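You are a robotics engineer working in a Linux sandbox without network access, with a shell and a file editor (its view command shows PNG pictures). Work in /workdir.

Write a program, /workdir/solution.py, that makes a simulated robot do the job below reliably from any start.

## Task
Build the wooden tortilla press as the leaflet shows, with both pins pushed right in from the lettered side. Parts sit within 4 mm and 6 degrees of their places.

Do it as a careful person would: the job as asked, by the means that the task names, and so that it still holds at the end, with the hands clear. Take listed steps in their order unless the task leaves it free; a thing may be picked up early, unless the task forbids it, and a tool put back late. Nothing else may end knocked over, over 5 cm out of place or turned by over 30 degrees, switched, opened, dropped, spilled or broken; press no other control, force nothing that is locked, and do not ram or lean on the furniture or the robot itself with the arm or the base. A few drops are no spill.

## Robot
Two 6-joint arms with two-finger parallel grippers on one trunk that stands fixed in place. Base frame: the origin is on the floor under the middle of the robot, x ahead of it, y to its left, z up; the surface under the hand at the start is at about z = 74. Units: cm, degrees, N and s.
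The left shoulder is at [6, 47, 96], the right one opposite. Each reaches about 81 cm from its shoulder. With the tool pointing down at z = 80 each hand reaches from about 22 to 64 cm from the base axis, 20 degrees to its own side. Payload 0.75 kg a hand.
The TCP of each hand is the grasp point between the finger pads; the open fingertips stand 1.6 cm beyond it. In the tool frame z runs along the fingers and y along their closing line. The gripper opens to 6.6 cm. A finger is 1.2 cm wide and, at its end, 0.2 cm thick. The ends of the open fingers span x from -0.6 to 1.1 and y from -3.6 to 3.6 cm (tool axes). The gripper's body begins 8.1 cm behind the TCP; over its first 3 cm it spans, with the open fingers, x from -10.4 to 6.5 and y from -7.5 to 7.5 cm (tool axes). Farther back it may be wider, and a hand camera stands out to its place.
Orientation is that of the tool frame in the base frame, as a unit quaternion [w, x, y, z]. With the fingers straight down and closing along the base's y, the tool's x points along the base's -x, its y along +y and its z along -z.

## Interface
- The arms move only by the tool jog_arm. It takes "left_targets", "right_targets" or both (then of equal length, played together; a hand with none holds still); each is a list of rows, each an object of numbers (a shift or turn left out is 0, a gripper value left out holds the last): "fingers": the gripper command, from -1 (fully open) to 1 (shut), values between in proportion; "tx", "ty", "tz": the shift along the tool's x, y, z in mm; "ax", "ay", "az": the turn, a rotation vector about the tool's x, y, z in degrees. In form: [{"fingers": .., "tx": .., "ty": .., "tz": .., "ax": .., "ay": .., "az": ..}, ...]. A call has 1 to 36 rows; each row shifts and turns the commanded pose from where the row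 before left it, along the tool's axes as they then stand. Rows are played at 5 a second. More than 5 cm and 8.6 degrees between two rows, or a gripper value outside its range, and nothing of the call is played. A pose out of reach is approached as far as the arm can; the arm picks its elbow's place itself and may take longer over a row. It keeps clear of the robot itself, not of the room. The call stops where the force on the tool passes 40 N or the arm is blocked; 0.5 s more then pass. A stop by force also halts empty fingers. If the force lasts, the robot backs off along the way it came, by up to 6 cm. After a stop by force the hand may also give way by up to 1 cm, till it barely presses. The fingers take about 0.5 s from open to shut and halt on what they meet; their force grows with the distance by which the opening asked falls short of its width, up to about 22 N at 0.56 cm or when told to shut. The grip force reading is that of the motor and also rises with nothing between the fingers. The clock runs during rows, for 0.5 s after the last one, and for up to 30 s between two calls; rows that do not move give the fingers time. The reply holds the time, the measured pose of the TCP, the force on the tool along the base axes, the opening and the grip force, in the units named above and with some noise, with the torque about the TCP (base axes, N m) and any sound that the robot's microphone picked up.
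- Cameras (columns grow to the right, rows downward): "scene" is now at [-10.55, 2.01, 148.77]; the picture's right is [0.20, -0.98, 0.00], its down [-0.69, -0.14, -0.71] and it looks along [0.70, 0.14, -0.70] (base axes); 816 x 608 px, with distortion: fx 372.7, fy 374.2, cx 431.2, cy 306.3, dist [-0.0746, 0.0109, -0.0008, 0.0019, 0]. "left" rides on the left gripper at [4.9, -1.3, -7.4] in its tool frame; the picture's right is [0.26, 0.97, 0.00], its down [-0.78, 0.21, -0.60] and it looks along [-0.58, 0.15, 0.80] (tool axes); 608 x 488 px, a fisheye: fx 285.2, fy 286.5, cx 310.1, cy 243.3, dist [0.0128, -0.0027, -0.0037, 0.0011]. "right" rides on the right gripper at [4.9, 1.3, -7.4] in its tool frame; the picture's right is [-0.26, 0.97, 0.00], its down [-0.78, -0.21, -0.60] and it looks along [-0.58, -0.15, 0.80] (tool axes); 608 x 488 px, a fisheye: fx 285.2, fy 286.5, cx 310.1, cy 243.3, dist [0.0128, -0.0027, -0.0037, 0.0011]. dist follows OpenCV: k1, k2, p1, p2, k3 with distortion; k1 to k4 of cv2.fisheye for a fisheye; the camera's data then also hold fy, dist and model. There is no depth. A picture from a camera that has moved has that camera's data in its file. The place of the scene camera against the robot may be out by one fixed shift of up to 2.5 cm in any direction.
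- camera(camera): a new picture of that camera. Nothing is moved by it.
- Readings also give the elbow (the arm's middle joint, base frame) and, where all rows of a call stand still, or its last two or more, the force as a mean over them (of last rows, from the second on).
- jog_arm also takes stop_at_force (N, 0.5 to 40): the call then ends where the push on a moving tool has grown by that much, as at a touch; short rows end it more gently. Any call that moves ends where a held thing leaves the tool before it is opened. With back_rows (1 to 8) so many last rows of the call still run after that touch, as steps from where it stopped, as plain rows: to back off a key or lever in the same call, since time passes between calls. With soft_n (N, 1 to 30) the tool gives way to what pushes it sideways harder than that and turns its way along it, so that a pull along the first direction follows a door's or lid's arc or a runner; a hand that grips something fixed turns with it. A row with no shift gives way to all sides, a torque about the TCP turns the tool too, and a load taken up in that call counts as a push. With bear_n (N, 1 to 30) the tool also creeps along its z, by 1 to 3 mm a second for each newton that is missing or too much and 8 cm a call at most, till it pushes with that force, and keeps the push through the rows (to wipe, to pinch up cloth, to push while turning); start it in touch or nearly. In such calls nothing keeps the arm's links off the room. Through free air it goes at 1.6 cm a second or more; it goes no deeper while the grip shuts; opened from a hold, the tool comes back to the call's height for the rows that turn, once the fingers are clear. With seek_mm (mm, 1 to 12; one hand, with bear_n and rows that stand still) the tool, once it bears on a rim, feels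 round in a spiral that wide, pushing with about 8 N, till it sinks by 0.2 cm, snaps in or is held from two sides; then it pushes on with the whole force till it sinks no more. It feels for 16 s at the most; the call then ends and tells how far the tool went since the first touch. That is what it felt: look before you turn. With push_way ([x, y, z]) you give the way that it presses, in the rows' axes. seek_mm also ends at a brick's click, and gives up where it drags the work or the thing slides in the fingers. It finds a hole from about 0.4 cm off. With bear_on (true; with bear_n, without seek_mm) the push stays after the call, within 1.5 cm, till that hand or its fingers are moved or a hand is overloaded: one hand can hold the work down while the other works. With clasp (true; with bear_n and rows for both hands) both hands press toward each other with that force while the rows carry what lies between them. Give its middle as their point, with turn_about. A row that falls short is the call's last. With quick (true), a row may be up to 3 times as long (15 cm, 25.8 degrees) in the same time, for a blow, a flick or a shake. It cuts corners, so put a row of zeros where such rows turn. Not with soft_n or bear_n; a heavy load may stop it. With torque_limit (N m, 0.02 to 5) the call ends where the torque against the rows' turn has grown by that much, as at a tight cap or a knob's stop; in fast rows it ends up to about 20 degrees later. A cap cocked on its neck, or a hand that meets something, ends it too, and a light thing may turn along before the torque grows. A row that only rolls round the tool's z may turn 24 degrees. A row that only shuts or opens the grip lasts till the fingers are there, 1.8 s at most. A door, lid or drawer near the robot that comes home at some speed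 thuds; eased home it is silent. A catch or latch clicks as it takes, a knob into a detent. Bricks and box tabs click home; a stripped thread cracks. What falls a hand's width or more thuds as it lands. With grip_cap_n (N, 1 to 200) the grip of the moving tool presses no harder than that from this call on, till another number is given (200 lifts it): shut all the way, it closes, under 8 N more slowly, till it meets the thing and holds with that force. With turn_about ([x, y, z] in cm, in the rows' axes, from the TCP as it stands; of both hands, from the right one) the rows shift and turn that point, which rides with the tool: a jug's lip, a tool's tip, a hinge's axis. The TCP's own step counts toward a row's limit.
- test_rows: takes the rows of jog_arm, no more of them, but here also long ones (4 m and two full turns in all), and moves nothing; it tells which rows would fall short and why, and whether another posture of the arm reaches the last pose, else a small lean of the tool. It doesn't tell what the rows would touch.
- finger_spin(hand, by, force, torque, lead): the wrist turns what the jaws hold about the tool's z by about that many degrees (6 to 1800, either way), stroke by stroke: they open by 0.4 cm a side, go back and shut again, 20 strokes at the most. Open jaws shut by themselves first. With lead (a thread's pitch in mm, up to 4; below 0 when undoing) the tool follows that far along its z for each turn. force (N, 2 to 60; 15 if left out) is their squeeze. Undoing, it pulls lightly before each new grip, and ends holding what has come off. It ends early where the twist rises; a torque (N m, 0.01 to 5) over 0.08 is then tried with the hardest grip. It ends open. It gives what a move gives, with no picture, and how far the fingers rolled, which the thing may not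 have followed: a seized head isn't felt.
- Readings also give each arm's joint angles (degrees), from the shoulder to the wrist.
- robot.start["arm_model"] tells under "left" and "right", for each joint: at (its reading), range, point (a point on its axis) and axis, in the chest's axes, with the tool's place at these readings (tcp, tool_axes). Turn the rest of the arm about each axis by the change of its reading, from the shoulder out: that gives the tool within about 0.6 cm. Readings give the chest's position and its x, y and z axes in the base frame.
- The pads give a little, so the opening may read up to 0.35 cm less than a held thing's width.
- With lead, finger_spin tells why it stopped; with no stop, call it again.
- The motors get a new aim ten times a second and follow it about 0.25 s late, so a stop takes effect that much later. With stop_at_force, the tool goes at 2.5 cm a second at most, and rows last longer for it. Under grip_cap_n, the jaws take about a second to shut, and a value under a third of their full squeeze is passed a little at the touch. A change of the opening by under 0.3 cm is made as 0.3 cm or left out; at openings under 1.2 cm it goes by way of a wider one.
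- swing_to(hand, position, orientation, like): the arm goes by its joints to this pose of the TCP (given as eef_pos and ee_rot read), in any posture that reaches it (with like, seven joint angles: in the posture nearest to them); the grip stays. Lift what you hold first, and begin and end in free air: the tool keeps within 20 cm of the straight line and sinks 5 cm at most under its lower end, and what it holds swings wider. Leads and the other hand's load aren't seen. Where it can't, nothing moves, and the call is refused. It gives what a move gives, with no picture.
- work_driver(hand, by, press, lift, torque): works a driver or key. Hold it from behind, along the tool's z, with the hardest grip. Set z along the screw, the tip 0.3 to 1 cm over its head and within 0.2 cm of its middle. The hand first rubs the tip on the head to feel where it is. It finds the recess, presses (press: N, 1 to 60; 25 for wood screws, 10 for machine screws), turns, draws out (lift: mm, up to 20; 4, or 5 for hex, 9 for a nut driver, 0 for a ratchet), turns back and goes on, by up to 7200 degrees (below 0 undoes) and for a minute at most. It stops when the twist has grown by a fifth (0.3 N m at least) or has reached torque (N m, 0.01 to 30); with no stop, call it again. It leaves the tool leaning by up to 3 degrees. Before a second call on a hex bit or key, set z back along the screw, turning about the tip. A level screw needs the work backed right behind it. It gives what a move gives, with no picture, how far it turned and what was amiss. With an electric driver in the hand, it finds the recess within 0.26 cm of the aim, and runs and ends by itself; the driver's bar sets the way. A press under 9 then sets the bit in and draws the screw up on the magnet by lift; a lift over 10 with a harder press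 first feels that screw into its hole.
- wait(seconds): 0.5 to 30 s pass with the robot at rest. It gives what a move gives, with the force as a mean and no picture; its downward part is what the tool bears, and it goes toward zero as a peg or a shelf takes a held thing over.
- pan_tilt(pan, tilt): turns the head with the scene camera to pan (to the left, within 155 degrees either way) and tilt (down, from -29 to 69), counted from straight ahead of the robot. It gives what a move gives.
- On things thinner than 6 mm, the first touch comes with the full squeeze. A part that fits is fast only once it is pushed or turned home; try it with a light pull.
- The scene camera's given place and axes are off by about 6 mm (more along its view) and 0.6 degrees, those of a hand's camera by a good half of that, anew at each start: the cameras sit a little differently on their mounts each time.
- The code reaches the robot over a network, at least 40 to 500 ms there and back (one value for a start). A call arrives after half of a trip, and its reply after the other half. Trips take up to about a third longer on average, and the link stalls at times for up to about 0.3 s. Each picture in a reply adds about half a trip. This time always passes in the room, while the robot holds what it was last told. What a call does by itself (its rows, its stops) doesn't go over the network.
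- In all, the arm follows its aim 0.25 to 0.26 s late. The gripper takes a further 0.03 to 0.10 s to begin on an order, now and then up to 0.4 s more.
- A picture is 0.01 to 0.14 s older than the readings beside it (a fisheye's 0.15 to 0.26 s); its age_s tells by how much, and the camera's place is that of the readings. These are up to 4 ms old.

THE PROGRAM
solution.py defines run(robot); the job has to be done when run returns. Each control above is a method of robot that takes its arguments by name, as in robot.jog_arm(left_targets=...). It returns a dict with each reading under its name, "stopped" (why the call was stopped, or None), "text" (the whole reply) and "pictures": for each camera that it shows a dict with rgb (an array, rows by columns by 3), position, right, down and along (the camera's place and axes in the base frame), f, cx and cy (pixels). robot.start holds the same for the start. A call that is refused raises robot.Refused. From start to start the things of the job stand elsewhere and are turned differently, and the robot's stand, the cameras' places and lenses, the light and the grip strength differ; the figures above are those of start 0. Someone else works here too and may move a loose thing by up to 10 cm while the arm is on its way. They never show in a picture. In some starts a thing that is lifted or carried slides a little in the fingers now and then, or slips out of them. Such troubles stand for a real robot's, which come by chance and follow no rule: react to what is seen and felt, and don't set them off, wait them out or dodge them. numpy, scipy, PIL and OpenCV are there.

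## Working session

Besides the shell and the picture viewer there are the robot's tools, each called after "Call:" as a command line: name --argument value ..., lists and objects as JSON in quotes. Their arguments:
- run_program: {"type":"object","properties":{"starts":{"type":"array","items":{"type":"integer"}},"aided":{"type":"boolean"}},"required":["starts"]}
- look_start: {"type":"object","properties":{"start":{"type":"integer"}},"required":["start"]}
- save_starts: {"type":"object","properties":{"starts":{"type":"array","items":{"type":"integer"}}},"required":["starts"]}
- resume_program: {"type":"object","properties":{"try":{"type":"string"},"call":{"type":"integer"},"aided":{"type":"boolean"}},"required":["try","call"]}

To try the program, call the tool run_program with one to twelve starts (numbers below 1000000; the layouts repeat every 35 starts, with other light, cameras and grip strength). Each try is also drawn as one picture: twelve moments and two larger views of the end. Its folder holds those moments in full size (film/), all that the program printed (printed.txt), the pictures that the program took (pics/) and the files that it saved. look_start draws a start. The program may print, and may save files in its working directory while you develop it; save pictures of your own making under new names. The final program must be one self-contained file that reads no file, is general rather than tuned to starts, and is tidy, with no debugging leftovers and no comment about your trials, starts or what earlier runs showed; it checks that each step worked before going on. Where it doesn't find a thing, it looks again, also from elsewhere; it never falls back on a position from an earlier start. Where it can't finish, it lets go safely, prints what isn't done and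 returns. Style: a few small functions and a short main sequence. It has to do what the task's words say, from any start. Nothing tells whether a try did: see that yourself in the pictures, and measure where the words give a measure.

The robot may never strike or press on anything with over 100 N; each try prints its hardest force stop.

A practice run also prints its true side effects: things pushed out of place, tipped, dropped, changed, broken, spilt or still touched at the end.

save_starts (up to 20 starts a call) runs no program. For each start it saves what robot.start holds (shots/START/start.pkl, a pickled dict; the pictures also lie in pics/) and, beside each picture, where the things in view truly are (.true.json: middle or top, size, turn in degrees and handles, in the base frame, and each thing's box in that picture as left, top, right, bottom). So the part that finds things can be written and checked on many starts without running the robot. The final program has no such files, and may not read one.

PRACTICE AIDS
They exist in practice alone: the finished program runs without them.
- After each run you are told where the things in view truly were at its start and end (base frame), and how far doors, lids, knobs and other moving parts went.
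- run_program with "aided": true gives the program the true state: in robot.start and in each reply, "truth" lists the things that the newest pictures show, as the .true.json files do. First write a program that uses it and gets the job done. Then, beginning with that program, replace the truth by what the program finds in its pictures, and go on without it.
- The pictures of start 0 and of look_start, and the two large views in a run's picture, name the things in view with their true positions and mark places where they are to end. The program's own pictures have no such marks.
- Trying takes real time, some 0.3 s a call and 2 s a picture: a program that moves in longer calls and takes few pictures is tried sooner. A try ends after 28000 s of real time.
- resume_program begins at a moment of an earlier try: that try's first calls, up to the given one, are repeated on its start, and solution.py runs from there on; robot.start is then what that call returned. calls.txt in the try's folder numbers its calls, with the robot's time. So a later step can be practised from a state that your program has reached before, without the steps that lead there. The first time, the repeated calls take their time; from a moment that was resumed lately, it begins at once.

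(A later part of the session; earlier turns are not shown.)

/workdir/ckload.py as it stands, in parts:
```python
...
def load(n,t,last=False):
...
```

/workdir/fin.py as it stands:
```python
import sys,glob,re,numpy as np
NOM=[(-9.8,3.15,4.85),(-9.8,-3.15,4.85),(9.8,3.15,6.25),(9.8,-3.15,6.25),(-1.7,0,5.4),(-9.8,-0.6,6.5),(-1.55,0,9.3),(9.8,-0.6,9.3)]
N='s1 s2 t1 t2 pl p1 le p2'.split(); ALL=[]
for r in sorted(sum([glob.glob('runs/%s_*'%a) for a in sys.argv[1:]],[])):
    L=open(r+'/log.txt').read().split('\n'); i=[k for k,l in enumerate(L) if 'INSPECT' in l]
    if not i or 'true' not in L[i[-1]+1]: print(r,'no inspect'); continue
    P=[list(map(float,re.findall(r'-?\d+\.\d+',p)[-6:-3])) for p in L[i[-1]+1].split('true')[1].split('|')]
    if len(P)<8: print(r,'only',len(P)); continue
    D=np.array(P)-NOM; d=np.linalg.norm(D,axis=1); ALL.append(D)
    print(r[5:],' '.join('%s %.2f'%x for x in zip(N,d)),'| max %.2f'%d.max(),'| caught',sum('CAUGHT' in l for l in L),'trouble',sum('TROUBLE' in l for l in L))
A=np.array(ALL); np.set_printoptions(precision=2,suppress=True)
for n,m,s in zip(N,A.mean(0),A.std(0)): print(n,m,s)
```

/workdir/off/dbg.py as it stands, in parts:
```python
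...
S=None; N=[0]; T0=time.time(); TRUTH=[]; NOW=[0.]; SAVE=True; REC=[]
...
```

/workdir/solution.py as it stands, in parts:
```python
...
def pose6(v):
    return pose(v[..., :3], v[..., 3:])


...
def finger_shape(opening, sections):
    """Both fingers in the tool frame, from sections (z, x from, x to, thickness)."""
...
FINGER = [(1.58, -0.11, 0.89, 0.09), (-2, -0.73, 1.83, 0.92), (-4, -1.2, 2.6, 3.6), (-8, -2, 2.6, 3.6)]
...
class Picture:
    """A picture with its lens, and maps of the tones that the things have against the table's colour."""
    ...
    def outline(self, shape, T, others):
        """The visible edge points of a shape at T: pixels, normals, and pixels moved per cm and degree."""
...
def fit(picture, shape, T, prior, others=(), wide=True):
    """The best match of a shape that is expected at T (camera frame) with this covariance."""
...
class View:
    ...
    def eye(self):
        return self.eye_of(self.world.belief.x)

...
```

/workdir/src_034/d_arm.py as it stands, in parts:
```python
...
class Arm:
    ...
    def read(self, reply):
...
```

```bash
cd /workdir && python3 fin.py 035; grep -n "TROUBLE" runs/035_*/log.txt | cut -c1-150; for s in 152 153; do n=$(grep -n "TROUBLE" runs/035_start$s/log.txt | head -1 | cut -d: -f1); sed -n "$((n-45)),$((n+12))p" runs/035_start$s/log.txt | grep -v "rival\|label" | cut -c1-220; echo ======; done
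```

```text
035_start115 s1 0.05 s2 0.05 t1 0.20 t2 0.05 pl 0.12 p1 0.16 le 0.06 p2 0.07 | max 0.20 | caught 2 trouble 1
035_start133 s1 0.06 s2 0.09 t1 0.30 t2 0.21 pl 0.06 p1 0.11 le 0.22 p2 0.14 | max 0.30 | caught 6 trouble 2
035_start140 s1 0.10 s2 0.08 t1 0.27 t2 0.11 pl 0.11 p1 0.13 le 0.13 p2 0.04 | max 0.27 | caught 4 trouble 0
035_start142 s1 0.15 s2 0.15 t1 0.20 t2 0.11 pl 0.10 p1 0.15 le 0.08 p2 0.06 | max 0.20 | caught 1 trouble 0
035_start150 s1 0.12 s2 0.14 t1 0.10 t2 0.21 pl 0.12 p1 0.15 le 0.17 p2 0.12 | max 0.21 | caught 1 trouble 1
035_start151 s1 0.05 s2 0.12 t1 0.06 t2 0.12 pl 0.05 p1 0.11 le 0.06 p2 0.10 | max 0.12 | caught 3 trouble 1
035_start152 s1 0.09 s2 0.14 t1 0.19 t2 0.09 pl 0.11 p1 0.14 le 0.11 p2 0.10 | max 0.19 | caught 2 trouble 1
035_start153 s1 0.12 s2 0.10 t1 0.24 t2 0.05 pl 0.05 p1 0.11 le 0.11 p2 0.04 | max 0.24 | caught 1 trouble 1
s1 [-0.03  0.05 -0.02] [0.05 0.04 0.04]
s2 [-0.03  0.07 -0.05] [0.04 0.06 0.  ]
t1 [0.02 0.18 0.05] [0.05 0.09 0.  ]
t2 [ 0.07  0.02 -0.05] [0.07 0.07 0.  ]
pl [0.   0.05 0.  ] [0.04 0.07 0.  ]
p1 [-0.01  0.03 -0.1 ] [0.06 0.06 0.  ]
le [0.03 0.03 0.  ] [0.07 0.1  0.  ]
p2 [ 0.04 -0.03  0.  ] [0.06 0.05 0.  ]
runs/035_start115/log.txt:84:  95.3 TROUBLE the tall post slid in the fingers
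runs/035_start133/log.txt:223: 249.3 TROUBLE the short post slid in the fingers
runs/035_start133/log.txt:408: 396.9 TROUBLE the tall post has turned in the fingers
runs/035_start150/log.txt:106: 128.1 TROUBLE the base is not where it was
runs/035_start151/log.txt:88: 116.8 TROUBLE the tall post slid in the fingers
runs/035_start152/log.txt:868: 766.5 TROUBLE the right arm was stopped: stopped in row 1 (right hand): the force on the tool passed its limit at 40 N 
runs/035_start153/log.txt:128: 145.6 TROUBLE the right arm was stopped: stopped in row 10 (right hand): the force on the tool passed its limit at 40 N
 675.4     at tap [ 0.14 -0.08  0.02] F [13.  1. -6.]
 679.1     at tap [-0.19 -0.18  0.15] F [16.  0. -5.]
 682.6     at tap [-0.05 -0.16  0.25] F [14. -0. -5.]
 685.8     at tap [ 0.05 -0.26  0.28] F [14. -0. -4.]
 689.1     at tap [-0.02 -0.17  0.29] F [14.  1. -4.]
 692.4     at tap [ 0.11 -0.28  0.31] F [13.  1. -4.]
 695.4     at tap [-0.13 -0.28  0.34] F [13.  1. -4.]
 699.8       pic 143 lever 0.91 n 191 e [ -0.01   0.23  -0.18   0.01   0.43 -15.71] sd [0.01 0.01 0.02 0.22 0.11 0.07]
 704.4 CHECKPOINT
 704.4       pic 144 pin rest 0.93 n 141 e [ 0.02  0.03 -0.05  0.02 -0.01  0.1 ] sd [0.05 0.11 0.15 0.17 0.16 0.43]
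 704.4       pic 144 lever 0.92 n 259 e [ 0.08  0.1   0.04 -0.02  0.01 -0.1 ] sd [0.05 0.14 0.13 0.15 0.15 0.27]
 704.4       pic 144 pin 0.95 n 117 e [ 0.02 -0.02 -0.02 -0.01  0.03  0.07] sd [0.11 0.05 0.13 0.16 0.17 0.36]
 704.4 plan lever here 8.56 best 1.22
 704.4   onward 2.36
 704.4 drag lever right [ -4.38   0.     1.86 -31.26   0.   177.27] [ 66.44 -38.35  75.25] [ 56.44 -42.35 120.25] 6
 716.1       pic 145 lever 0.91 n 126 e [-0.11 -0.   -0.16 -0.02  0.21  0.23] sd [0.02 0.01 0.04 0.22 0.17 0.07]
 718.4       pic 146 lever 0.91 n 115 e [-0.05 -0.02 -0.07 -0.01  0.17  0.03] sd [0.02 0.01 0.03 0.22 0.15 0.06]
 721.0     reach 0.12
 723.1     reach 0.38
 724.1     reach 0.34
 725.2     reach 0.35
 727.0 gripped lever 3.85 3.90
 732.6       pic 147 lever 0.90 n 101 e [ 0.02  0.31 -0.12 -0.25  0.4  -0.83] sd [0.02 0.02 0.02 0.36 0.2  0.07]
 732.6   slip [ 0.12  0.37 -0.45  0.11  0.72 -0.84] [ 1.07 -0.34 -0.   -0.    0.   -0.57]
 735.9     lag right [ 1.62  0.04 -0.64  0.95  0.11  1.08] F [7.5 4.6 9.2] q [-3. 69. 45. 17. 76. 54.]
 735.9       pic 148 lever 0.89 n 101 e [ 0.01  0.33 -0.08 -0.26  0.3  -0.66] sd [0.02 0.02 0.02 0.36 0.19 0.07]
 735.9   slip [ 0.14  0.37 -0.46 -0.14  0.56 -0.75] [ 1.39 -0.85 -0.   -0.    0.   -0.42]
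 738.3     lag right [ 1.91 -0.1  -0.37  0.71  0.21  1.07] F [-9.9  5.   9.9] q [-5. 70. 45. 17. 77. 52.]
 738.3       pic 149 lever 0.89 n 101 e [ 0.02  0.33 -0.02 -0.16  0.12 -0.6 ] sd [0.02 0.02 0.02 0.34 0.18 0.07]
 738.3   slip [ 0.13  0.37 -0.45  0.06  0.43 -0.62] [ 1.61 -0.85 -0.   -0.    0.    0.07]
 743.4       pic 150 lever 0.92 n 118 e [-0.4   0.06 -0.02 -0.01  0.15 -0.49] sd [0.02 0.01 0.03 0.29 0.17 0.07]
 743.4   dragged [-0.15  0.06 -0.   -0.    0.    0.01]
 747.5 CHECKPOINT
 747.5       pic 151 pin rest 0.93 n 141 e [ 0.01  0.03 -0.04  0.02 -0.01  0.05] sd [0.05 0.11 0.15 0.17 0.17 0.43]
 747.5       pic 151 lever 0.91 n 266 e [-0.06  0.04 -0.02 -0.02  0.01 -0.18] sd [0.13 0.07 0.13 0.16 0.14 0.17]
 747.5       pic 151 pin 0.95 n 117 e [ 0.03 -0.   -0.02 -0.01  0.02  0.03] sd [0.11 0.06 0.14 0.17 0.17 0.36]
 747.5 plan lever here 1.20 best 1.20
 747.5 choose lever 1.20 right [ 56.46 -42.55  74.  ] [ 2.23  0.    1.77  0.   35.    0.  ] [ 0.68  0.    9.77  0.   35.    0.  ]
 756.9       pic 152 lever 0.91 n 164 e [ 0.03 -0.16 -0.15 -0.04  0.1  -0.07] sd [0.02 0.01 0.02 0.2  0.17 0.05]
 758.8       pic 153 lever 0.92 n 153 e [-0.01 -0.01 -0.03 -0.01  0.05  0.03] sd [0.02 0.01 0.02 0.2  0.15 0.04]
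 761.4     reach 0.15
 763.5     reach 0.42
 764.5     reach 0.40
 765.6     reach 0.40
 766.5 STOPPED stopped in row 1 (right hand): the force on the tool passed its limit at 40 N (the readings are from after the stop); the commanded pose is now the measured one [-2.8, -0.6, 3.8]
 766.5 TROUBLE the right arm was stopped: stopped in row 1 (right hand): the force on the tool passed its limit at 40 N (the readings are from after the stop); the commanded pose is now the measured one
 776.1 CHECKPOINT
 776.1       pic 154 pin rest 0.93 n 140 e [ 0.01  0.02 -0.03  0.02 -0.01 -0.  ] sd [0.05 0.12 0.16 0.18 0.17 0.43]
 776.1       pic 154 lever 0.88 n 266 e [ 0.03 -0.53  0.01 -0.05  0.07  1.13] sd [0.13 0.07 0.14 0.17 0.15 0.16]
 776.1       pic 154 pin 0.95 n 117 e [-0.08 -0.09 -0.03 -0.01  0.03  0.  ] sd [0.12 0.06 0.15 0.17 0.18 0.36]
 776.1 plan lever here 1.19 best 1.19
 776.1 choose lever 1.19 right [ 56.78 -42.33  74.  ] [ 2.23  0.    1.77  0.   35.    0.  ] [ 0.68  0.    9.77  0.   35.    0.  ]
 786.3       pic 155 lever 0.91 n 165 e [-0.   -0.36 -0.06 -0.06  0.15  0.29] sd [0.02 0.01 0.02 0.2  0.16 0.05]
 788.5       pic 156 lever 0.92 n 155 e [-0.01 -0.04 -0.01 -0.02  0.03  0.1 ] sd [0.02 0.01 0.02 0.2  0.15 0.04]
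 790.9     reach 0.17
 792.9     reach 0.35
 794.0     reach 0.35
 795.0     reach 0.35
======
  77.8 vantage right [ 51.72 -11.73  83.67  24.03 -13.87 118.11]
  82.9       pic 9 base 0.87 n 457 e [ 0.02  0.   -0.07 -0.28 -0.35  0.15] sd [0.01 0.01 0.01 0.1  0.05 0.04]
  82.9       pic 9 short post 0.84 n 176 e [ 0.01 -0.06  0.01 -0.05 -0.05  0.37] sd [0.08 0.12 0.04 0.15 0.15 0.55]
  82.9       pic 9 short post 0.85 n 176 e [-0.06 -0.04 -0.02 -0.01 -0.01  0.27] sd [0.03 0.12 0.03 0.13 0.15 0.55]
  88.2 CHECKPOINT
  88.2       pic 10 base 0.93 n 514 e [ 0.11  0.07  0.09 -0.03 -0.05  0.11] sd [0.02 0.06 0.08 0.13 0.14 0.12]
  88.2       pic 10 pin rest 0.94 n 101 e [ 0.07  0.05 -0.03  0.02 -0.02 -0.31] sd [0.04 0.09 0.09 0.15 0.14 0.44]
  88.2       pic 10 plate 0.91 n 397 e [-0.07 -0.17 -0.07  0.    0.06  0.25] sd [0.07 0.02 0.08 0.13 0.13 0.13]
  88.2       pic 10 lever 0.92 n 162 e [ 0.16  0.11 -0.01 -0.03 -0.02  0.5 ] sd [0.15 0.03 0.09 0.13 0.14 0.17]
  88.2       pic 10 tall post 0.94 n 170 e [ 0.   -0.04 -0.01 -0.    0.02 -0.22] sd [0.07 0.02 0.08 0.12 0.14 0.5 ]
  88.2       pic 10 short post 0.89 n 176 e [ 0.04  0.09 -0.02  0.03  0.01 -0.09] sd [0.07 0.04 0.08 0.13 0.13 0.51]
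  88.2       pic 10 pin 0.94 n 114 e [ 0.08  0.06  0.01 -0.    0.   -0.06] sd [0.09 0.03 0.08 0.13 0.14 0.32]
  88.2       pic 10 tall post 0.89 n 209 e [-0.04  0.07 -0.01  0.02 -0.03  0.54] sd [0.07 0.06 0.07 0.13 0.13 0.62]
  88.2       pic 10 short post 0.91 n 176 e [ 0.02 -0.12 -0.02 -0.04 -0.02 -0.02] sd [0.06 0.03 0.08 0.13 0.13 0.5 ]
  88.2       pic 10 pin 0.93 n 117 e [ 0.05 -0.13  0.01 -0.    0.01  0.46] sd [0.09 0.03 0.08 0.13 0.14 0.31]
  88.2 plan base here inf best 1.56
  88.2   onward 3.82
  88.2 drag base right [-10.95   0.     3.4   46.59  -0.   173.87] [45.15 -3.45 95.07] [ 39.15   0.55 -84.93] 13
 106.5       pic 11 base 0.89 n 153 e [-0.01  0.13 -0.08  0.09 -0.07  0.14] sd [0.01 0.02 0.03 0.13 0.18 0.13]
 108.7       pic 12 base 0.84 n 160 e [ 0.02 -0.01  0.01  0.1  -0.01 -0.04] sd [0.01 0.02 0.03 0.09 0.14 0.12]
 111.2     reach 0.11
 113.2     reach 0.35
 114.2     reach 0.17
 115.2     reach 0.39
 116.6 gripped base 3.93 3.90
 122.4     lag right [-0.35  0.29  0.08  0.15  0.09  2.75] F [ 6.1  6.5 -6.9] q [ 51.  64.  56. -33.  55.  96.]
 122.4       pic 13 base 0.79 n 93 e [ 0.33 -1.1   0.04 -0.29  0.03 -6.38] sd [0.01 0.03 0.03 0.08 0.16 0.16]
 122.4       pic 13 base 0.79 n 93 e [ 0.33 -1.1   0.04 -0.29  0.03 -6.39] sd [0.01 0.03 0.03 0.08 0.16 0.16]
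 122.4   slip [-0.17  0.11  0.39 -3.74  0.28 -5.2 ] [-0.09 -1.38  0.   -0.    0.   -9.16]
 131.9     lag right [ 0.48  0.46 -0.22  0.5   0.51  1.35] F [-8.  -9.9 -0.7] q [ 52.  65.  53. -12.  32.  27.]
 131.9       pic 14 base 0.79 n 90 e [ 0.37 -0.98 -0.02 -0.23  0.07 -5.8 ] sd [0.01 0.03 0.03 0.08 0.17 0.16]
 131.9       pic 14 base 0.80 n 90 e [ 0.37 -0.98 -0.02 -0.23  0.06 -5.81] sd [0.01 0.03 0.03 0.08 0.17 0.16]
 131.9   slip [-0.21  0.12  0.44 -3.57  0.9  -4.62] [ 0.65 -1.75 -0.   -0.    0.   -6.83]
 142.3     lag right [-0.27  0.61 -0.75 -0.69  0.96  1.51] F [ -9.8 -14.7   0.8] q [ 56.  78.  27.  24.  52. -48.]
 142.3       pic 15 base 0.77 n 93 e [ 0.42 -1.    0.02 -0.2   0.05 -5.86] sd [0.01 0.03 0.03 0.08 0.16 0.16]
 142.3       pic 15 base 0.79 n 93 e [ 0.38 -1.21 -0.01  0.37  0.02 -6.52] sd [0.01 0.03 0.03 0.08 0.16 0.16]
 142.3   slip [-0.26  0.11  0.48 -3.56  0.97 -4.69] [ 0.75 -1.05 -0.   -0.    0.   -6.87]
 145.6 STOPPED stopped in row 10 (right hand): the force on the tool passed its limit at 40 N (the readings are from after the stop); the commanded pose is now the measured one [-3.7, -4.1, -2.3]
 145.6 TROUBLE the right arm was stopped: stopped in row 10 (right hand): the force on the tool passed its limit at 40 N (the readings are from after the stop); the commanded pose is now the measured one
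 148.8     lag right [-0.   -2.35 -0.27 -0.08 -0.28 -0.14] F [ 1.6  1.8 -2.7] q [ 56.  75.  13.  24.  65. -50.]
 155.3     lag right [-1.97  0.07  1.12  1.75 -0.7  -1.97] F [ 6.  -1.5  1.8] q [-20.  -9. 102.   3.  85. -20.]
 155.3 CHECKPOINT
 155.3       pic 16 base 0.53 n 501 e [-1.5   0.06 -0.12 -0.21 -0.02  2.04] sd [0.03 0.06 0.09 0.12 0.13 0.12]
 155.3       pic 16 base 0.92 n 501 e [-2.24  0.88  0.12  0.12  0.02  8.02] sd [0.02 0.05 0.07 0.12 0.13 0.11]
 155.3       pic 16 pin rest 0.94 n 101 e [-0.03  0.07 -0.04  0.03 -0.01 -0.17] sd [0.04 0.08 0.08 0.14 0.13 0.42]
 155.3       pic 16 plate 0.92 n 397 e [-0.03 -0.05 -0.07  0.02  0.08  0.03] sd [0.07 0.02 0.07 0.12 0.12 0.13]
 155.3       pic 16 lever 0.92 n 148 e [ 0.12  0.01  0.01 -0.03  0.    0.12] sd [0.14 0.03 0.08 0.13 0.13 0.16]
 155.3       pic 16 tall post 0.94 n 170 e [-0.01  0.   -0.01 -0.01  0.01 -0.19] sd [0.07 0.02 0.07 0.12 0.13 0.53]
 155.3       pic 16 short post 0.89 n 176 e [ 0.02  0.02 -0.01  0.02  0.01 -0.06] sd [0.07 0.03 0.08 0.13 0.13 0.51]
======
```

```bash
cd /workdir && cat > t75.py <<'EOF'
import glob,re,sys,collections
import numpy as np
out=collections.defaultdict(list)
for f in sorted(glob.glob('runs/03[2345]_*/log.txt')):
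    L=open(f).read().split('\n')
    for i,l in enumerate(L):
        m=re.search(r'gripped (.*?) ([\d.]+) ([\d.]+)$',l)
        if m:
            r=[];j=i-1
            while j>0 and (' reach ' in L[j] or ' lag ' in L[j]):
                if ' reach ' in L[j]: r.append(float(L[j].split()[-1]))
                j-=1
            k=j
            while k>0 and not re.search(r' (choose|drag|hop) ',L[k]): k-=1
            out[m.group(1)].append((r[0],len(r),f[5:17],L[k][:150]))
for k,v in out.items():
    a=np.array([x[0] for x in v]); print(k,len(v),np.percentile(a,[50,75,90,100]).round(2))
    for x in v:
        if x[0]>0.25: print('    ',x)
EOF
python3 t75.py; grep -h mount runs/035_start152/log.txt
```

```text
tall post 135 [0.09 0.13 0.15 0.42]
     (0.42, 4, '032_start116', ' 403.4 choose tall post 1 0.01 right [ 54.78 -27.63  74.  ] [ 0.4   0.    9.03  0.   -5.    0.  ] [  9.4    3.15  10.23   7.85  -0.   179.83]')
     (0.26, 5, '032_start119', ' 310.8 choose tall post 2 0.00 left [25.73 -3.66 74.  ] [ -0.4   0.    9.    0.   -0.  180. ] [  9.4   -3.15  10.2    0.    -0.   180.  ]')
     (0.28, 4, '032_start123', '  67.4 hop tall post right 0.21 inf [41.92 -7.35] [ 37.92 -19.35] [ 0.4  0.   9.   0.  -0.   0. ]')
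     (0.36, 4, '033_start132', '  71.2 hop tall post right 0.60 inf [35.18 11.18] [ 35.18 -16.82] [  0.     0.36   9.17  19.61 -19.61  88.44]')
     (0.38, 4, '035_start140', ' 108.9 hop tall post right 0.42 inf [42.88  5.83] [ 46.88 -14.17] [ -0.    -0.36   9.17 -19.61 -19.61 -88.44]')
base 48 [0.1  0.12 0.14 0.39]
     (0.39, 4, '035_start153', '  88.2 drag base right [-10.95   0.     3.4   46.59  -0.   173.87] [45.15 -3.45 95.07] [ 39.15   0.55 -84.93] 13')
short post 118 [0.09 0.11 0.14 0.3 ]
     (0.3, 4, '032_start126', ' 254.5 choose short post 2 0.00 left [49.73 25.33 74.  ] [ 0.4  0.   6.2  0.  -0.   0. ] [-9.4  -3.15  7.4   0.   -0.    0.  ]')
plate 64 [0.09 0.13 0.14 0.37]
     (0.36, 4, '032_start116', ' 563.3 drag plate left [ -7.4   0.    4.3   0.   -0.  180. ] [62.6  34.03 67.53] [54.6  42.03 52.53] 5')
     (0.33, 4, '032_start126', ' 520.0 choose plate 0.40 left [47.05 39.2  74.  ] [ -1.08   0.     4.16 -31.26   0.   177.27] [ -1.08   0.     6.96 -31.26   0.   177.27]')
     (0.37, 5, '035_start115', ' 461.2 drag plate left [  3.6   0.    4.3   0.   -0.  180. ] [  60.96   23.48 -116.63] [  50.96   33.48 -101.63] 6')
pin 96 [0.1  0.12 0.15 0.29]
     (0.29, 4, '034_start139', ' 561.7 choose pin 1 1.62 right [ 51.93 -14.83  76.2 ] [-0.7   0.    0.73  0.   -5.    0.  ] [-9.43 -4.95  7.14 27.24 19.61 86.39]')
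lever 84 [0.12 0.15 0.26 0.5 ]
     (0.35, 4, '033_start127', ' 709.1 choose lever 0.16 right [ 49.28 -42.03  74.  ] [ 2.29  0.    1.9   0.   15.    0.  ] [ 0.74  0.    9.9   0.   15.    0.  ]')
     (0.32, 4, '033_start133', ' 790.9 drag lever left [ -4.38   0.     1.86 -31.26   0.   177.27] [ 54.3    3.5  -88.54] [ 60.3   31.5  -73.54] 15')
     (0.27, 4, '034_start139', ' 736.3 choose lever 0.93 right [ 63.79 -23.65  74.02] [ 2.26  0.    1.83  0.   25.    0.  ] [ 0.71  0.    9.83  0.   25.    0.  ]')
     (0.26, 4, '034_start140', ' 856.7 drag lever right [10.38  0.    1.86  0.   20.    0.  ] [ 71.28 -20.91 175.63] [ 57.28 -26.91 160.63] 8')
     (0.35, 5, '035_start133', ' 832.0 drag lever right [  9.62   0.     2.14  31.26  -0.   177.27] [ 62.43 -20.8  -87.96] [  52.43    7.2  -102.96] 15')
     (0.27, 5, '035_start151', ' 918.9 drag lever right [ -4.38   0.     1.86 -31.26   0.   177.27] [ 65.59 -24.02  72.44] [ 51.59 -40.02  72.44] 9')
     (0.35, 4, '035_start152', ' 704.4 drag lever right [ -4.38   0.     1.86 -31.26   0.   177.27] [ 66.44 -38.35  75.25] [ 56.44 -42.35 120.25] 6')
     (0.35, 4, '035_start152', ' 776.1 choose lever 1.19 right [ 56.78 -42.33  74.  ] [ 2.23  0.    1.77  0.   35.    0.  ] [ 0.68  0.    9.77  0.   35.    0.  ]')
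     (0.5, 4, '035_start153', ' 652.4 drag lever right [10.38  0.    1.86  0.   20.    0.  ] [ 75.59 -38.28 146.13] [ 59.59 -30.28 146.13] 9')
   0.0 left mount 0.93 [-0.42 -0.16  0.39 -0.03 -0.    0.02]
   0.0 right mount 0.81 [ 0.   -0.08 -0.58 -0.   -0.01  0.04]
```

```bash
cd /workdir && cat dbg.py | head -150; sed -n 1,12p runs/035_start152/calls.txt | cut -c1-200
```

```text
import numpy as np,cv2,pickle,os,sys,time
np.set_printoptions(precision=2,suppress=True,linewidth=200)
S=None; N=[0]; T0=time.time(); TRUTH=[]; NOW=[0.]; SAVE=True; REC=[]
def log(*a):
    with open('log.txt','a') as f: print('%6.1f'%NOW[0],*[('%.2f'%x if isinstance(x,(float,np.floating)) else x) for x in a],file=f)
def start(robot):
    global S
    S=type('S',(),sys._getframe(1).f_globals); os.makedirs('d',exist_ok=True)
def truth(r):
    global TRUTH,PREV
    PREV=TRUTH; TRUTH=r.get('truth') or []; return r
PREV=[]
def true_rel(world,things):
    # true middles in the true base's frame, less the believed ones' seats
    al=TRUTH+PREV; b=[t for t in al if 'base' in t['name']]
    if not b: return ''
    B=S.on_table(b[0]['centre'][0],b[0]['centre'][1],b[0]['yaw'])
    if B[:3,0]@world.base.pose()[:3,0]<0: B=B@S.about('z',180)
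    out=[]
    for th in things:
        m=S.put(th.pose(),[th.shape.middle])[0]; c=[t for t in al if th.kind.split()[0] in t['name'] and 'rest' not in t['name']]
        if not c: continue
        t=min(c,key=lambda t:np.linalg.norm(m-t['centre']))
        if np.linalg.norm(m-t['centre'])>2.5: continue
        p=S.put(np.linalg.inv(B),[t['centre']])[0]; q=S.put(np.linalg.inv(world.base.pose()),[m])[0]
        out.append('%s %.2f %.2f %.2f (e %.2f %.2f %.2f) y%.0f t%s'%(th.kind[:2],*p,*(q-p),(t['yaw']-S.heading(B)+45)%90-45,t['tilt']))
    return ' | '.join(out)
def true_pose(t):
    n=t['name']; x,y,z=t['centre']; T=S.on_table(x,y,t['yaw'])
    for k in('base','short','tall','plate','lever','leaflet','pin rest'):
        if k in n:
            T[2,3]=z-t['size'][2]/2
            if k=='plate': T=T@S.pose((1.7,0,0))
            if k=='leaflet': T=T@S.about('z',90)@S.pose((-9.65,0,0))
            return k+' post'*(k in('short','tall')),T
    if n=='wooden pin': T=T@S.about('z',90)@S.pose((-3.65,0,0)); T[2,3]=z; return 'pin',T
    return None,None
def seed(world,r,lying):
    for t in r['truth']:
        k,T=true_pose(t); free=[x for x in world.things if x.kind==k and x.anchor is None]
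        if free: free[0].settle(T,lying(0.5,2))
def flush():
    if REC:
        v=REC.pop(); im=v.im
        if im.shape[1]==2*608: im=np.ascontiguousarray(im[::-1,::-1])
        for i,t in enumerate(v.notes): cv2.putText(im,t,(5,25+25*i),0,0.8,(0,255,255),2)
        cv2.imwrite('d/%03d.jpg'%v.n,im,[1,88])
def view(v):
    flush(); v.n=N[0]; N[0]+=1; v.notes=['%d t=%.0f'%(v.n,NOW[0])]; REC.append(v)
    v.im=cv2.resize((255*(v.picture.data['rgb'][...,::-1]/255.)**0.7).astype(np.uint8),None,fx=2,fy=2,interpolation=cv2.INTER_CUBIC)
def dots(v,shape,T,others,col):
    for p in (v.picture.outline(shape,T,others)[0]+.5)*2-.5: cv2.circle(v.im,(int(p[0]*8),int(p[1]*8)),9,col,-1,cv2.LINE_AA,3)
def fitted(v,thing,T,error,cov,score,enough):
    o=v.others(thing); dots(v,thing.shape,T@S.pose6(error),o,(0,255,0) if score>=enough else (0,0,255))
    if score<enough: dots(v,thing.shape,T,o,(255,128,0))
    v.notes.append('%s %.2f'%(thing.kind,score))
    log('      pic',v.n,thing.kind,score,'n',len(v.picture.outline(thing.shape,T,o)[0]),'e',error,'sd',np.sqrt(np.diag(cov)))
    if SAVE: pickle.dump(dict(data=v.picture.data,table=v.picture.table_colour,kind=thing.kind,T=T,error=error,score=score,prior=sys._getframe(1).f_locals.get('prior'),
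        others=[(next((k for k,s in S.SHAPES.items() if s is sh),None) or sh.corners[0][1]*-2,U) for sh,U in o]),open('d/%03d_%d.pkl'%(v.n,len(v.notes)-1),'wb')) if score<0.8 else None
    flush(); REC.append(v)
def moved(arm,r):
    NOW[0]=r['time']
    if r['stopped']: log('STOPPED',r['stopped'],r[arm.name+'_contact_force'])
    s=[l for l in r['text'].split('\n') if any(w in l for w in('sound','thud','click','heard','microphone'))]
    if s: log('SOUND',s)
    arm.force=np.array(r[arm.name+'_contact_force'])
def finish(world):
    flush()
    for a in world.arms: log(a.name,'offsets',world.belief.x[a.offsets],np.sqrt(np.diag(world.belief.P))[a.offsets],'bias',a.bias.ravel())
    log('real s',time.time()-T0)
def followed(arm,last,free):
    e=arm.q-last
    if abs(e).max()>1.2 or np.linalg.norm(arm.force)>28: log('    lag',arm.name,e,'F',arm.force,'q',np.round(arm.q))
def state(ins):
    B=ins.base.pose(); a,b=ins.miss(); e=S.six(np.linalg.inv(ins.target(0))@ins.arm.load.pose())
    off=(S.put(ins.arm.load.pose(),ins.noses)-S.put(ins.target(0),ins.noses))[0]@B[:3,:3]
    g=[s.offset(S.HOLES[s.kind])[:2] for s in ins.seat.meets[:3]]
    if TRUTH: log('    true',true_rel(ins.arm.world,[ins.arm.load]+[s.part for s in ins.seat.meets[:3]]))
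    log('    at',off,np.round(e[3:],1),'base',np.r_[B[:2,3],S.heading(B)],*g,'F',np.round(ins.arm.force))
def inspected(world):
    log('INSPECT',*['%s %.2f'%(s.name.replace(' ','').replace('post',''),s.fault()) for s in world.seats if s.part])
    if TRUTH: log('    true',true_rel(world,world.seated()))
def seated(world,seat,goal):
    B=np.linalg.inv(world.base.pose()); T=B@seat.part.pose()
    log('SEATED',seat.name,T[:3,3]-goal[:3,3],np.round(S.six(np.linalg.inv(goal)@T)[3:],1),'base',np.r_[world.base.pose()[:2,3],S.heading(world.base.pose())])
    if TRUTH: log('    true',true_rel(world,[seat.part]+[s.part for s in seat.meets[:3]]))
def tapped(arm,end,thing):
    log('    at tap',(arm.pose()-end)[:3,3]@(thing.carrier or thing).pose()[:3,:3],'F',np.round(arm.force))
SEATED0=[]
def checkpoint(world):
    SEATED0.append(len(world.seated()))
    if os.path.exists('/workdir/tmp/stopafter') and SEATED0[-1]>SEATED0[0]: sys._getframe(1).f_globals['next_step']=lambda w:False
    r=world.robot; world.robot=None
    for a in world.arms: a.robot=None
    def plain(o):
        return {k:v for k,v in o.__dict__.items() if k not in('belief','world','shape','carrier','load','part','tools','cost','robot','meets')}
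    obj=world.things+world.arms
    st=dict(x=world.belief.x,P=world.belief.P,things=[plain(t) for t in world.things],arms=[plain(a) for a in world.arms],
        carriers=[None if t.carrier is None else obj.index(t.carrier) for t in world.things],parts=[None if s.part is None else obj.index(s.part) for s in world.seats],
        world={k:v for k,v in world.__dict__.items() if isinstance(v,(np.ndarray,float,int))})
    world.robot=r
    for a in world.arms: a.robot=r
    q=np.round(np.r_[world.arms[0].q,world.arms[1].q],2)
    os.makedirs('/workdir/tmp/ck',exist_ok=True); pickle.dump(st,open('/workdir/tmp/ck/%s_%.1f.pkl'%(os.getcwd().split('start')[-1],NOW[0]),'wb')); log('CHECKPOINT')
def restore(robot):
    import glob
    t=robot.start['time']
    if t<1: return None
    fs=glob.glob('/workdir/tmp/ck/%s_*.pkl'%os.getcwd().split('start')[-1]); f=min(fs,key=lambda f:abs(float(f[:-4].split('_')[-1])-t)); st=pickle.load(open(f,'rb'))
    NOW[0]=t; log('restored',f)
    st0=robot.start; r=robot.wait(seconds=0.5); r['pictures']={c:robot.camera(camera=c)['pictures'][c] for c in('left','right')}
    class Shim:
        start=r
    w=S.World(Shim); w.robot=robot; obj=w.things+w.arms
    for s in w.seats: s.pushes_left=8
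    for o,d in zip(obj,st['things']+st['arms']): o.__dict__.update(d)
    if os.path.exists('/workdir/tmp/markdrop'):
        for t in w.things: t.dropped|=t.lost
    for a in w.arms: a.robot=robot; a.read(r)
    for t,c in zip(w.things,st['carriers']): t.carrier=None if c is None else obj[c]
    for s,p in zip(w.seats,st['parts']): s.part=None if p is None else obj[p]
    w.belief.x,w.belief.P=st['x'],st['P']; w.__dict__.update(st['world'])
    if os.path.exists('/workdir/tmp/reset'):
        w.base.settle(S.flat(w.base.pose()),S.lying(0.3,1))
        for s in w.seats:
            if s.part: s.part.settle(w.base.pose()@s.at,S.PLAY[s.kind],w.base)
    return w
def nearest_truth(kind,T):
    best=None
    for t in TRUTH:
        k,U=true_pose(t)
        if k==kind:
            m=S.SHAPES[k].middle; d=(S.put(T,[m])-S.put(U,[m]))[0]; a=S.heading(T)-S.heading(U); per=180 if k in('base','pin rest') or 'post' in k else 360
            r=np.r_[d,(a+per/2)%per-per/2]
            if best is None or np.linalg.norm(d)<np.linalg.norm(best[:3]): best=r
    return best
def found(view,thing,best):
    best=[b[:2] for b in best]
    if not best: return log('  find',thing.kind,'nothing')
    best=sorted(best,key=lambda b:-b[0]); m=thing.shape.middle; p=lambda T:S.put(T,[m])[0]
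    far=[b[0] for b in best if np.linalg.norm(p(b[1])-p(best[0][1]))>3]
    log('  find',thing.kind,best[0][0],'next',far[0] if far else 0.,'at',np.round(p(best[0][1]),1),'up %.1f'%best[0][1][2,2],'yaw %.0f'%S.heading(best[0][1]),'err',nearest_truth(thing.kind,best[0][1]))
DROPS=None; PENDING=[False]
def drop(arm,rows):
    # practice experiment: opens the fingers part way through a carry; tmp/drop holds "kind fraction" lines or "random"
    global DROPS
    if DROPS is None:
        DROPS={}; txt=open('/workdir/tmp/drop').read().strip() if os.path.exists('/workdir/tmp/drop') else ''
        if txt.startswith('random'):
            r=np.random.default_rng(int(os.getcwd().split('start')[-1])); ks=txt.split(',')[1:]
1 4.4 s jog_arm
2 5.3 s swing_to
3 9.2 s jog_arm
4 10.0 s swing_to
5 11.3 s pan_tilt
6 11.4 s camera
7 22.6 s jog_arm
8 27.5 s jog_arm
9 27.6 s camera
10 30.0 s jog_arm
11 31.8 s jog_arm
12 32.0 s camera
```

```bash
cd /workdir && for d in runs/03[2345]_*; do echo -n "${d:5} "; grep -h mount $d/log.txt | cut -c8- | tr '\n' ' '; echo; done; ls runs/035_start152/pics | head -8
```

```text
032_start115 left mount 0.92 [ 0.41 -0.01 -0.29 -0.02  0.01  0.  ] right mount 0.93 [-0.16  0.52  0.09  0.04 -0.   -0.05] 
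032_start116 left mount 0.87 [ 0.1   0.44 -0.59 -0.04 -0.01  0.02] right mount 0.89 [ 0.29  0.22 -0.75  0.07 -0.   -0.07] 
032_start117 left mount 0.84 [-0.26 -0.15  0.15 -0.06 -0.    0.07] right mount 0.86 [ 0.79 -0.02 -0.4   0.04  0.   -0.02] 
032_start118 left mount 0.91 [ 0.33 -0.11 -0.53 -0.05  0.01  0.05] right mount 0.92 [ 0.11  0.19 -0.18  0.06  0.   -0.06] 
032_start119 left mount 0.78 [-0.75 -0.01 -0.25 -0.03 -0.    0.03] right mount 0.85 [ 0.12 -0.12  0.8   0.05  0.   -0.06] 
032_start120 left mount 0.87 [ 0.31  0.3  -0.67 -0.06  0.01  0.06] right mount 0.89 [-0.01  0.   -0.25  0.07 -0.01 -0.07] 
032_start121 left mount 0.93 [ 0.15 -0.16 -0.28 -0.05  0.01  0.05] right mount 0.88 [ 0.14  0.08 -0.04  0.06  0.01 -0.07] 
032_start122 left mount 0.86 [-0.06  0.22  0.1  -0.06 -0.01  0.06] right mount 0.88 [ 0.17  0.27 -0.51  0.08  0.   -0.08] 
032_start123 left mount 0.91 [ 0.27 -0.28 -0.39 -0.04  0.01  0.04] right mount 0.93 [-0.27  0.2   0.22  0.04 -0.01 -0.04] 
032_start124 left mount 0.92 [-0.28 -0.41 -0.46 -0.04 -0.02  0.03] right mount 0.88 [-0.18  0.15 -0.44  0.02 -0.02  0.01] 
032_start125 left mount 0.81 [ 0.23  0.12 -0.47 -0.07  0.    0.09] right mount 0.83 [-0.41 -0.08  0.24  0.06 -0.01 -0.07] 
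032_start126 left mount 0.90 [ 0.25 -0.53 -0.32 -0.07 -0.01  0.08] right mount 0.90 [-0.39  0.01 -0.01  0.05 -0.01 -0.04] 
033_start127 left mount 0.92 [-0.06 -0.03  0.18 -0.05 -0.01  0.04] right mount 0.92 [-0.35  0.15  0.53  0.04 -0.01 -0.03] 
033_start128 left mount 0.86 [-0.23  0.46 -0.05 -0.06 -0.    0.06] right mount 0.87 [-0.35 -0.19  0.11  0.06 -0.01 -0.05] 
033_start129 left mount 0.89 [-0.14  0.01  0.47 -0.06 -0.01  0.07] right mount 0.92 [ 0.14  0.21 -0.71  0.05 -0.01 -0.05] 
033_start130 left mount 0.88 [-0.06 -0.13 -0.19 -0.06 -0.    0.06] right mount 0.90 [-0.07 -0.02 -0.15  0.05 -0.01 -0.03] 
033_start131 left mount 0.93 [-0.1  -0.44 -0.12 -0.04 -0.    0.04] right mount 0.93 [-0.01  0.3  -0.35  0.03 -0.01 -0.01] 
033_start132 left mount 0.86 [ 0.02  0.46 -0.27 -0.05  0.    0.03] right mount 0.88 [ 0.07 -0.09 -0.21  0.06 -0.   -0.06] 
033_start133 left mount 0.91 [-0.11 -0.14 -0.28 -0.06 -0.02  0.05] right mount 0.86 [-0.24  0.11  0.2   0.07 -0.   -0.07] 
033_start134 left mount 0.92 [ 0.21 -0.18 -0.69 -0.04  0.    0.02] right mount 0.90 [-0.11  0.26 -0.35  0.06 -0.01 -0.05] 
033_start135 left mount 0.92 [-0.34  0.05  0.24 -0.05 -0.01  0.04] right mount 0.86 [-0.44 -0.22 -0.04  0.05 -0.01 -0.04] 
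033_start136 left mount 0.85 [ 0.6   0.   -0.7  -0.07  0.01  0.08] right mount 0.91 [ 0.51  0.14 -0.67  0.02  0.    0.01] 
033_start137 left mount 0.91 [-0.54 -0.05 -0.14 -0.04 -0.02  0.02] right mount 0.92 [ 0.24 -0.03 -0.13  0.02  0.01  0.01] 
033_start138 left mount 0.90 [ 0.22  0.37  0.09 -0.02  0.   -0.01] right mount 0.83 [-0.05 -0.34  0.27  0.05  0.   -0.06] 
034_start139 left mount 0.87 [ 0.32  0.19 -0.11 -0.05  0.02  0.05] right mount 0.87 [ 0.27  0.45 -0.34  0.07  0.01 -0.08] 
034_start140 left mount 0.90 [-0.12  0.19  0.2  -0.04 -0.    0.02] right mount 0.87 [-0.03 -0.23 -0.06  0.05 -0.01 -0.05] 
034_start141 left mount 0.93 [-0.05 -0.42  0.14 -0.05 -0.    0.05] right mount 0.90 [-0.22  0.16  0.11  0.06 -0.   -0.06] 
034_start142 left mount 0.88 [ 0.04  0.21  0.75 -0.05  0.01  0.05] right mount 0.90 [ 0.1   0.24 -0.42  0.06 -0.01 -0.06] 
034_start143 left mount 0.76 [-0.21 -0.2  -0.1  -0.06  0.    0.07] right mount 0.89 [-0.4  -0.3  -0.04  0.05 -0.01 -0.04] 
034_start144 left mount 0.87 [-0.41  0.11  0.52 -0.06 -0.01  0.06] right mount 0.88 [-0.56 -0.09  0.07  0.04 -0.02 -0.03] 
034_start145 left mount 0.90 [ 0.23 -0.29  0.04 -0.05 -0.    0.05] right mount 0.91 [-0.16  0.23  0.11  0.03 -0.   -0.01] 
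034_start146 left mount 0.91 [ 0.46 -0.1  -0.64 -0.05  0.02  0.04] right mount 0.88 [ 0.05  0.13  0.29  0.06  0.   -0.07] 
034_start147 left mount 0.93 [-0.27 -0.1  -0.09 -0.03 -0.02  0.02] right mount 0.92 [-0.36  0.21  0.    0.04 -0.01 -0.03] 
034_start148 left mount 0.92 [-0.16 -0.06 -0.07 -0.04 -0.01  0.02] right mount 0.93 [0.22 0.06 0.16 0.02 0.01 0.01] 
034_start149 left mount 0.93 [ 0.06 -0.52 -0.55 -0.02  0.   -0.  ] right mount 0.89 [-0.09  0.14  0.15  0.06 -0.01 -0.06] 
034_start168 left mount 0.92 [ 0.16 -0.07 -0.46 -0.05 -0.01  0.04] right mount 0.92 [ 0.17  0.27 -0.02  0.06  0.01 -0.06] 
035_start115 left mount 0.92 [ 0.41 -0.01 -0.29 -0.02  0.01  0.  ] right mount 0.93 [-0.16  0.52  0.09  0.04 -0.   -0.05] 
035_start133 left mount 0.91 [-0.11 -0.14 -0.28 -0.06 -0.02  0.05] right mount 0.86 [-0.24  0.11  0.2   0.07 -0.   -0.07] 
035_start140 left mount 0.90 [-0.12  0.19  0.2  -0.04 -0.    0.02] right mount 0.87 [-0.03 -0.23 -0.06  0.05 -0.01 -0.05] 
035_start142 left mount 0.88 [ 0.04  0.21  0.75 -0.05  0.01  0.05] right mount 0.90 [ 0.1   0.24 -0.42  0.06 -0.01 -0.06] 
035_start150 left mount 0.87 [ 0.69 -0.52 -0.5  -0.05  0.01  0.06] right mount 0.90 [ 0.21 -0.16 -0.38  0.05  0.01 -0.04] 
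035_start151 left mount 0.87 [ 0.08  0.3   0.23 -0.05 -0.    0.05] right mount 0.88 [-0.41 -0.18  0.25  0.06 -0.01 -0.05] 
035_start152 left mount 0.93 [-0.42 -0.16  0.39 -0.03 -0.    0.02] right mount 0.81 [ 0.   -0.08 -0.58 -0.   -0.01  0.04] 
035_start153 left mount 0.92 [ 0.09  0.04  0.12 -0.05  0.    0.05] right mount 0.85 [ 0.36 -0.22 -0.51  0.06  0.01 -0.07] 
000_left.json
000_left.png
000_right.json
000_right.png
000_scene.json
000_scene.png
008_scene.json
008_scene.png
```

```bash
cd /workdir && cat > t76.py <<'EOF'
import sys,json,numpy as np,cv2,os
sys.argv+=[]
import dbg; dbg.SAVE=False
import solution as S
from numpy.linalg import inv
run,name=sys.argv[1:3]
d=json.load(open(f'runs/{run}/pics/000_{name}.json')); d['rgb']=cv2.imread(f'runs/{run}/pics/000_{name}.png')[...,::-1].copy()
print({k:v for k,v in d.items() if k!='rgb'})
for k in('position','right','down','along'): d[k]=np.array(d[k])
P=S.Picture(d)
# nominal mount
s=1 if name=='left' else -1
M=np.eye(4); M[:3,3]=(4.9,-1.3*s,-7.4); R=np.c_[(0.26*s,0.97,0),(-0.78,0.21*s,-0.6),(-0.58,0.15*s,0.8)]
M[:3,:3]=S.Rotation.from_matrix(R).as_matrix()
T=inv(M); sh=S.finger_shape(6.6,S.FINGER[:2])
prior=np.diag(np.square([0.3,0.3,0.4,0.05,0.05,0.05]))
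sc,e,cov=S.fit(P,sh,T,prior); print(sc,e,np.sqrt(np.diag(cov)))
im=cv2.resize((255*(d['rgb'][...,::-1]/255.)**0.5).astype(np.uint8),None,fx=3,fy=3,interpolation=cv2.INTER_CUBIC)
for U,col in((T,(255,128,0)),(T@S.pose6(e),(0,255,0))):
    for p in (P.outline(sh,U,())[0]+.5)*3-.5: cv2.circle(im,(int(p[0]*8),int(p[1]*8)),12,col,-1,cv2.LINE_AA,3)
cv2.imwrite('tmp/v.jpg',im[:900])
EOF
python3 t76.py 035_start152 right
```

```text
{'position': [32.94, -16.35, 107.84], 'right': [0.2519, 0.9677, -0.0122], 'down': [0.7838, -0.1966, 0.5892], 'along': [0.5678, -0.1579, -0.808], 'f': 285.2, 'cx': 310.1, 'cy': 243.3, 'fy': 286.5, 'dist': [0.0128, -0.0027, -0.0037, 0.0011], 'model': 'fisheye', 'age_s': 0.243}
0.7636694323599432 [-0.17 -0.27  0.02  0.05  0.   -0.05] [0.01 0.01 0.03 0.05 0.05 0.05]
```

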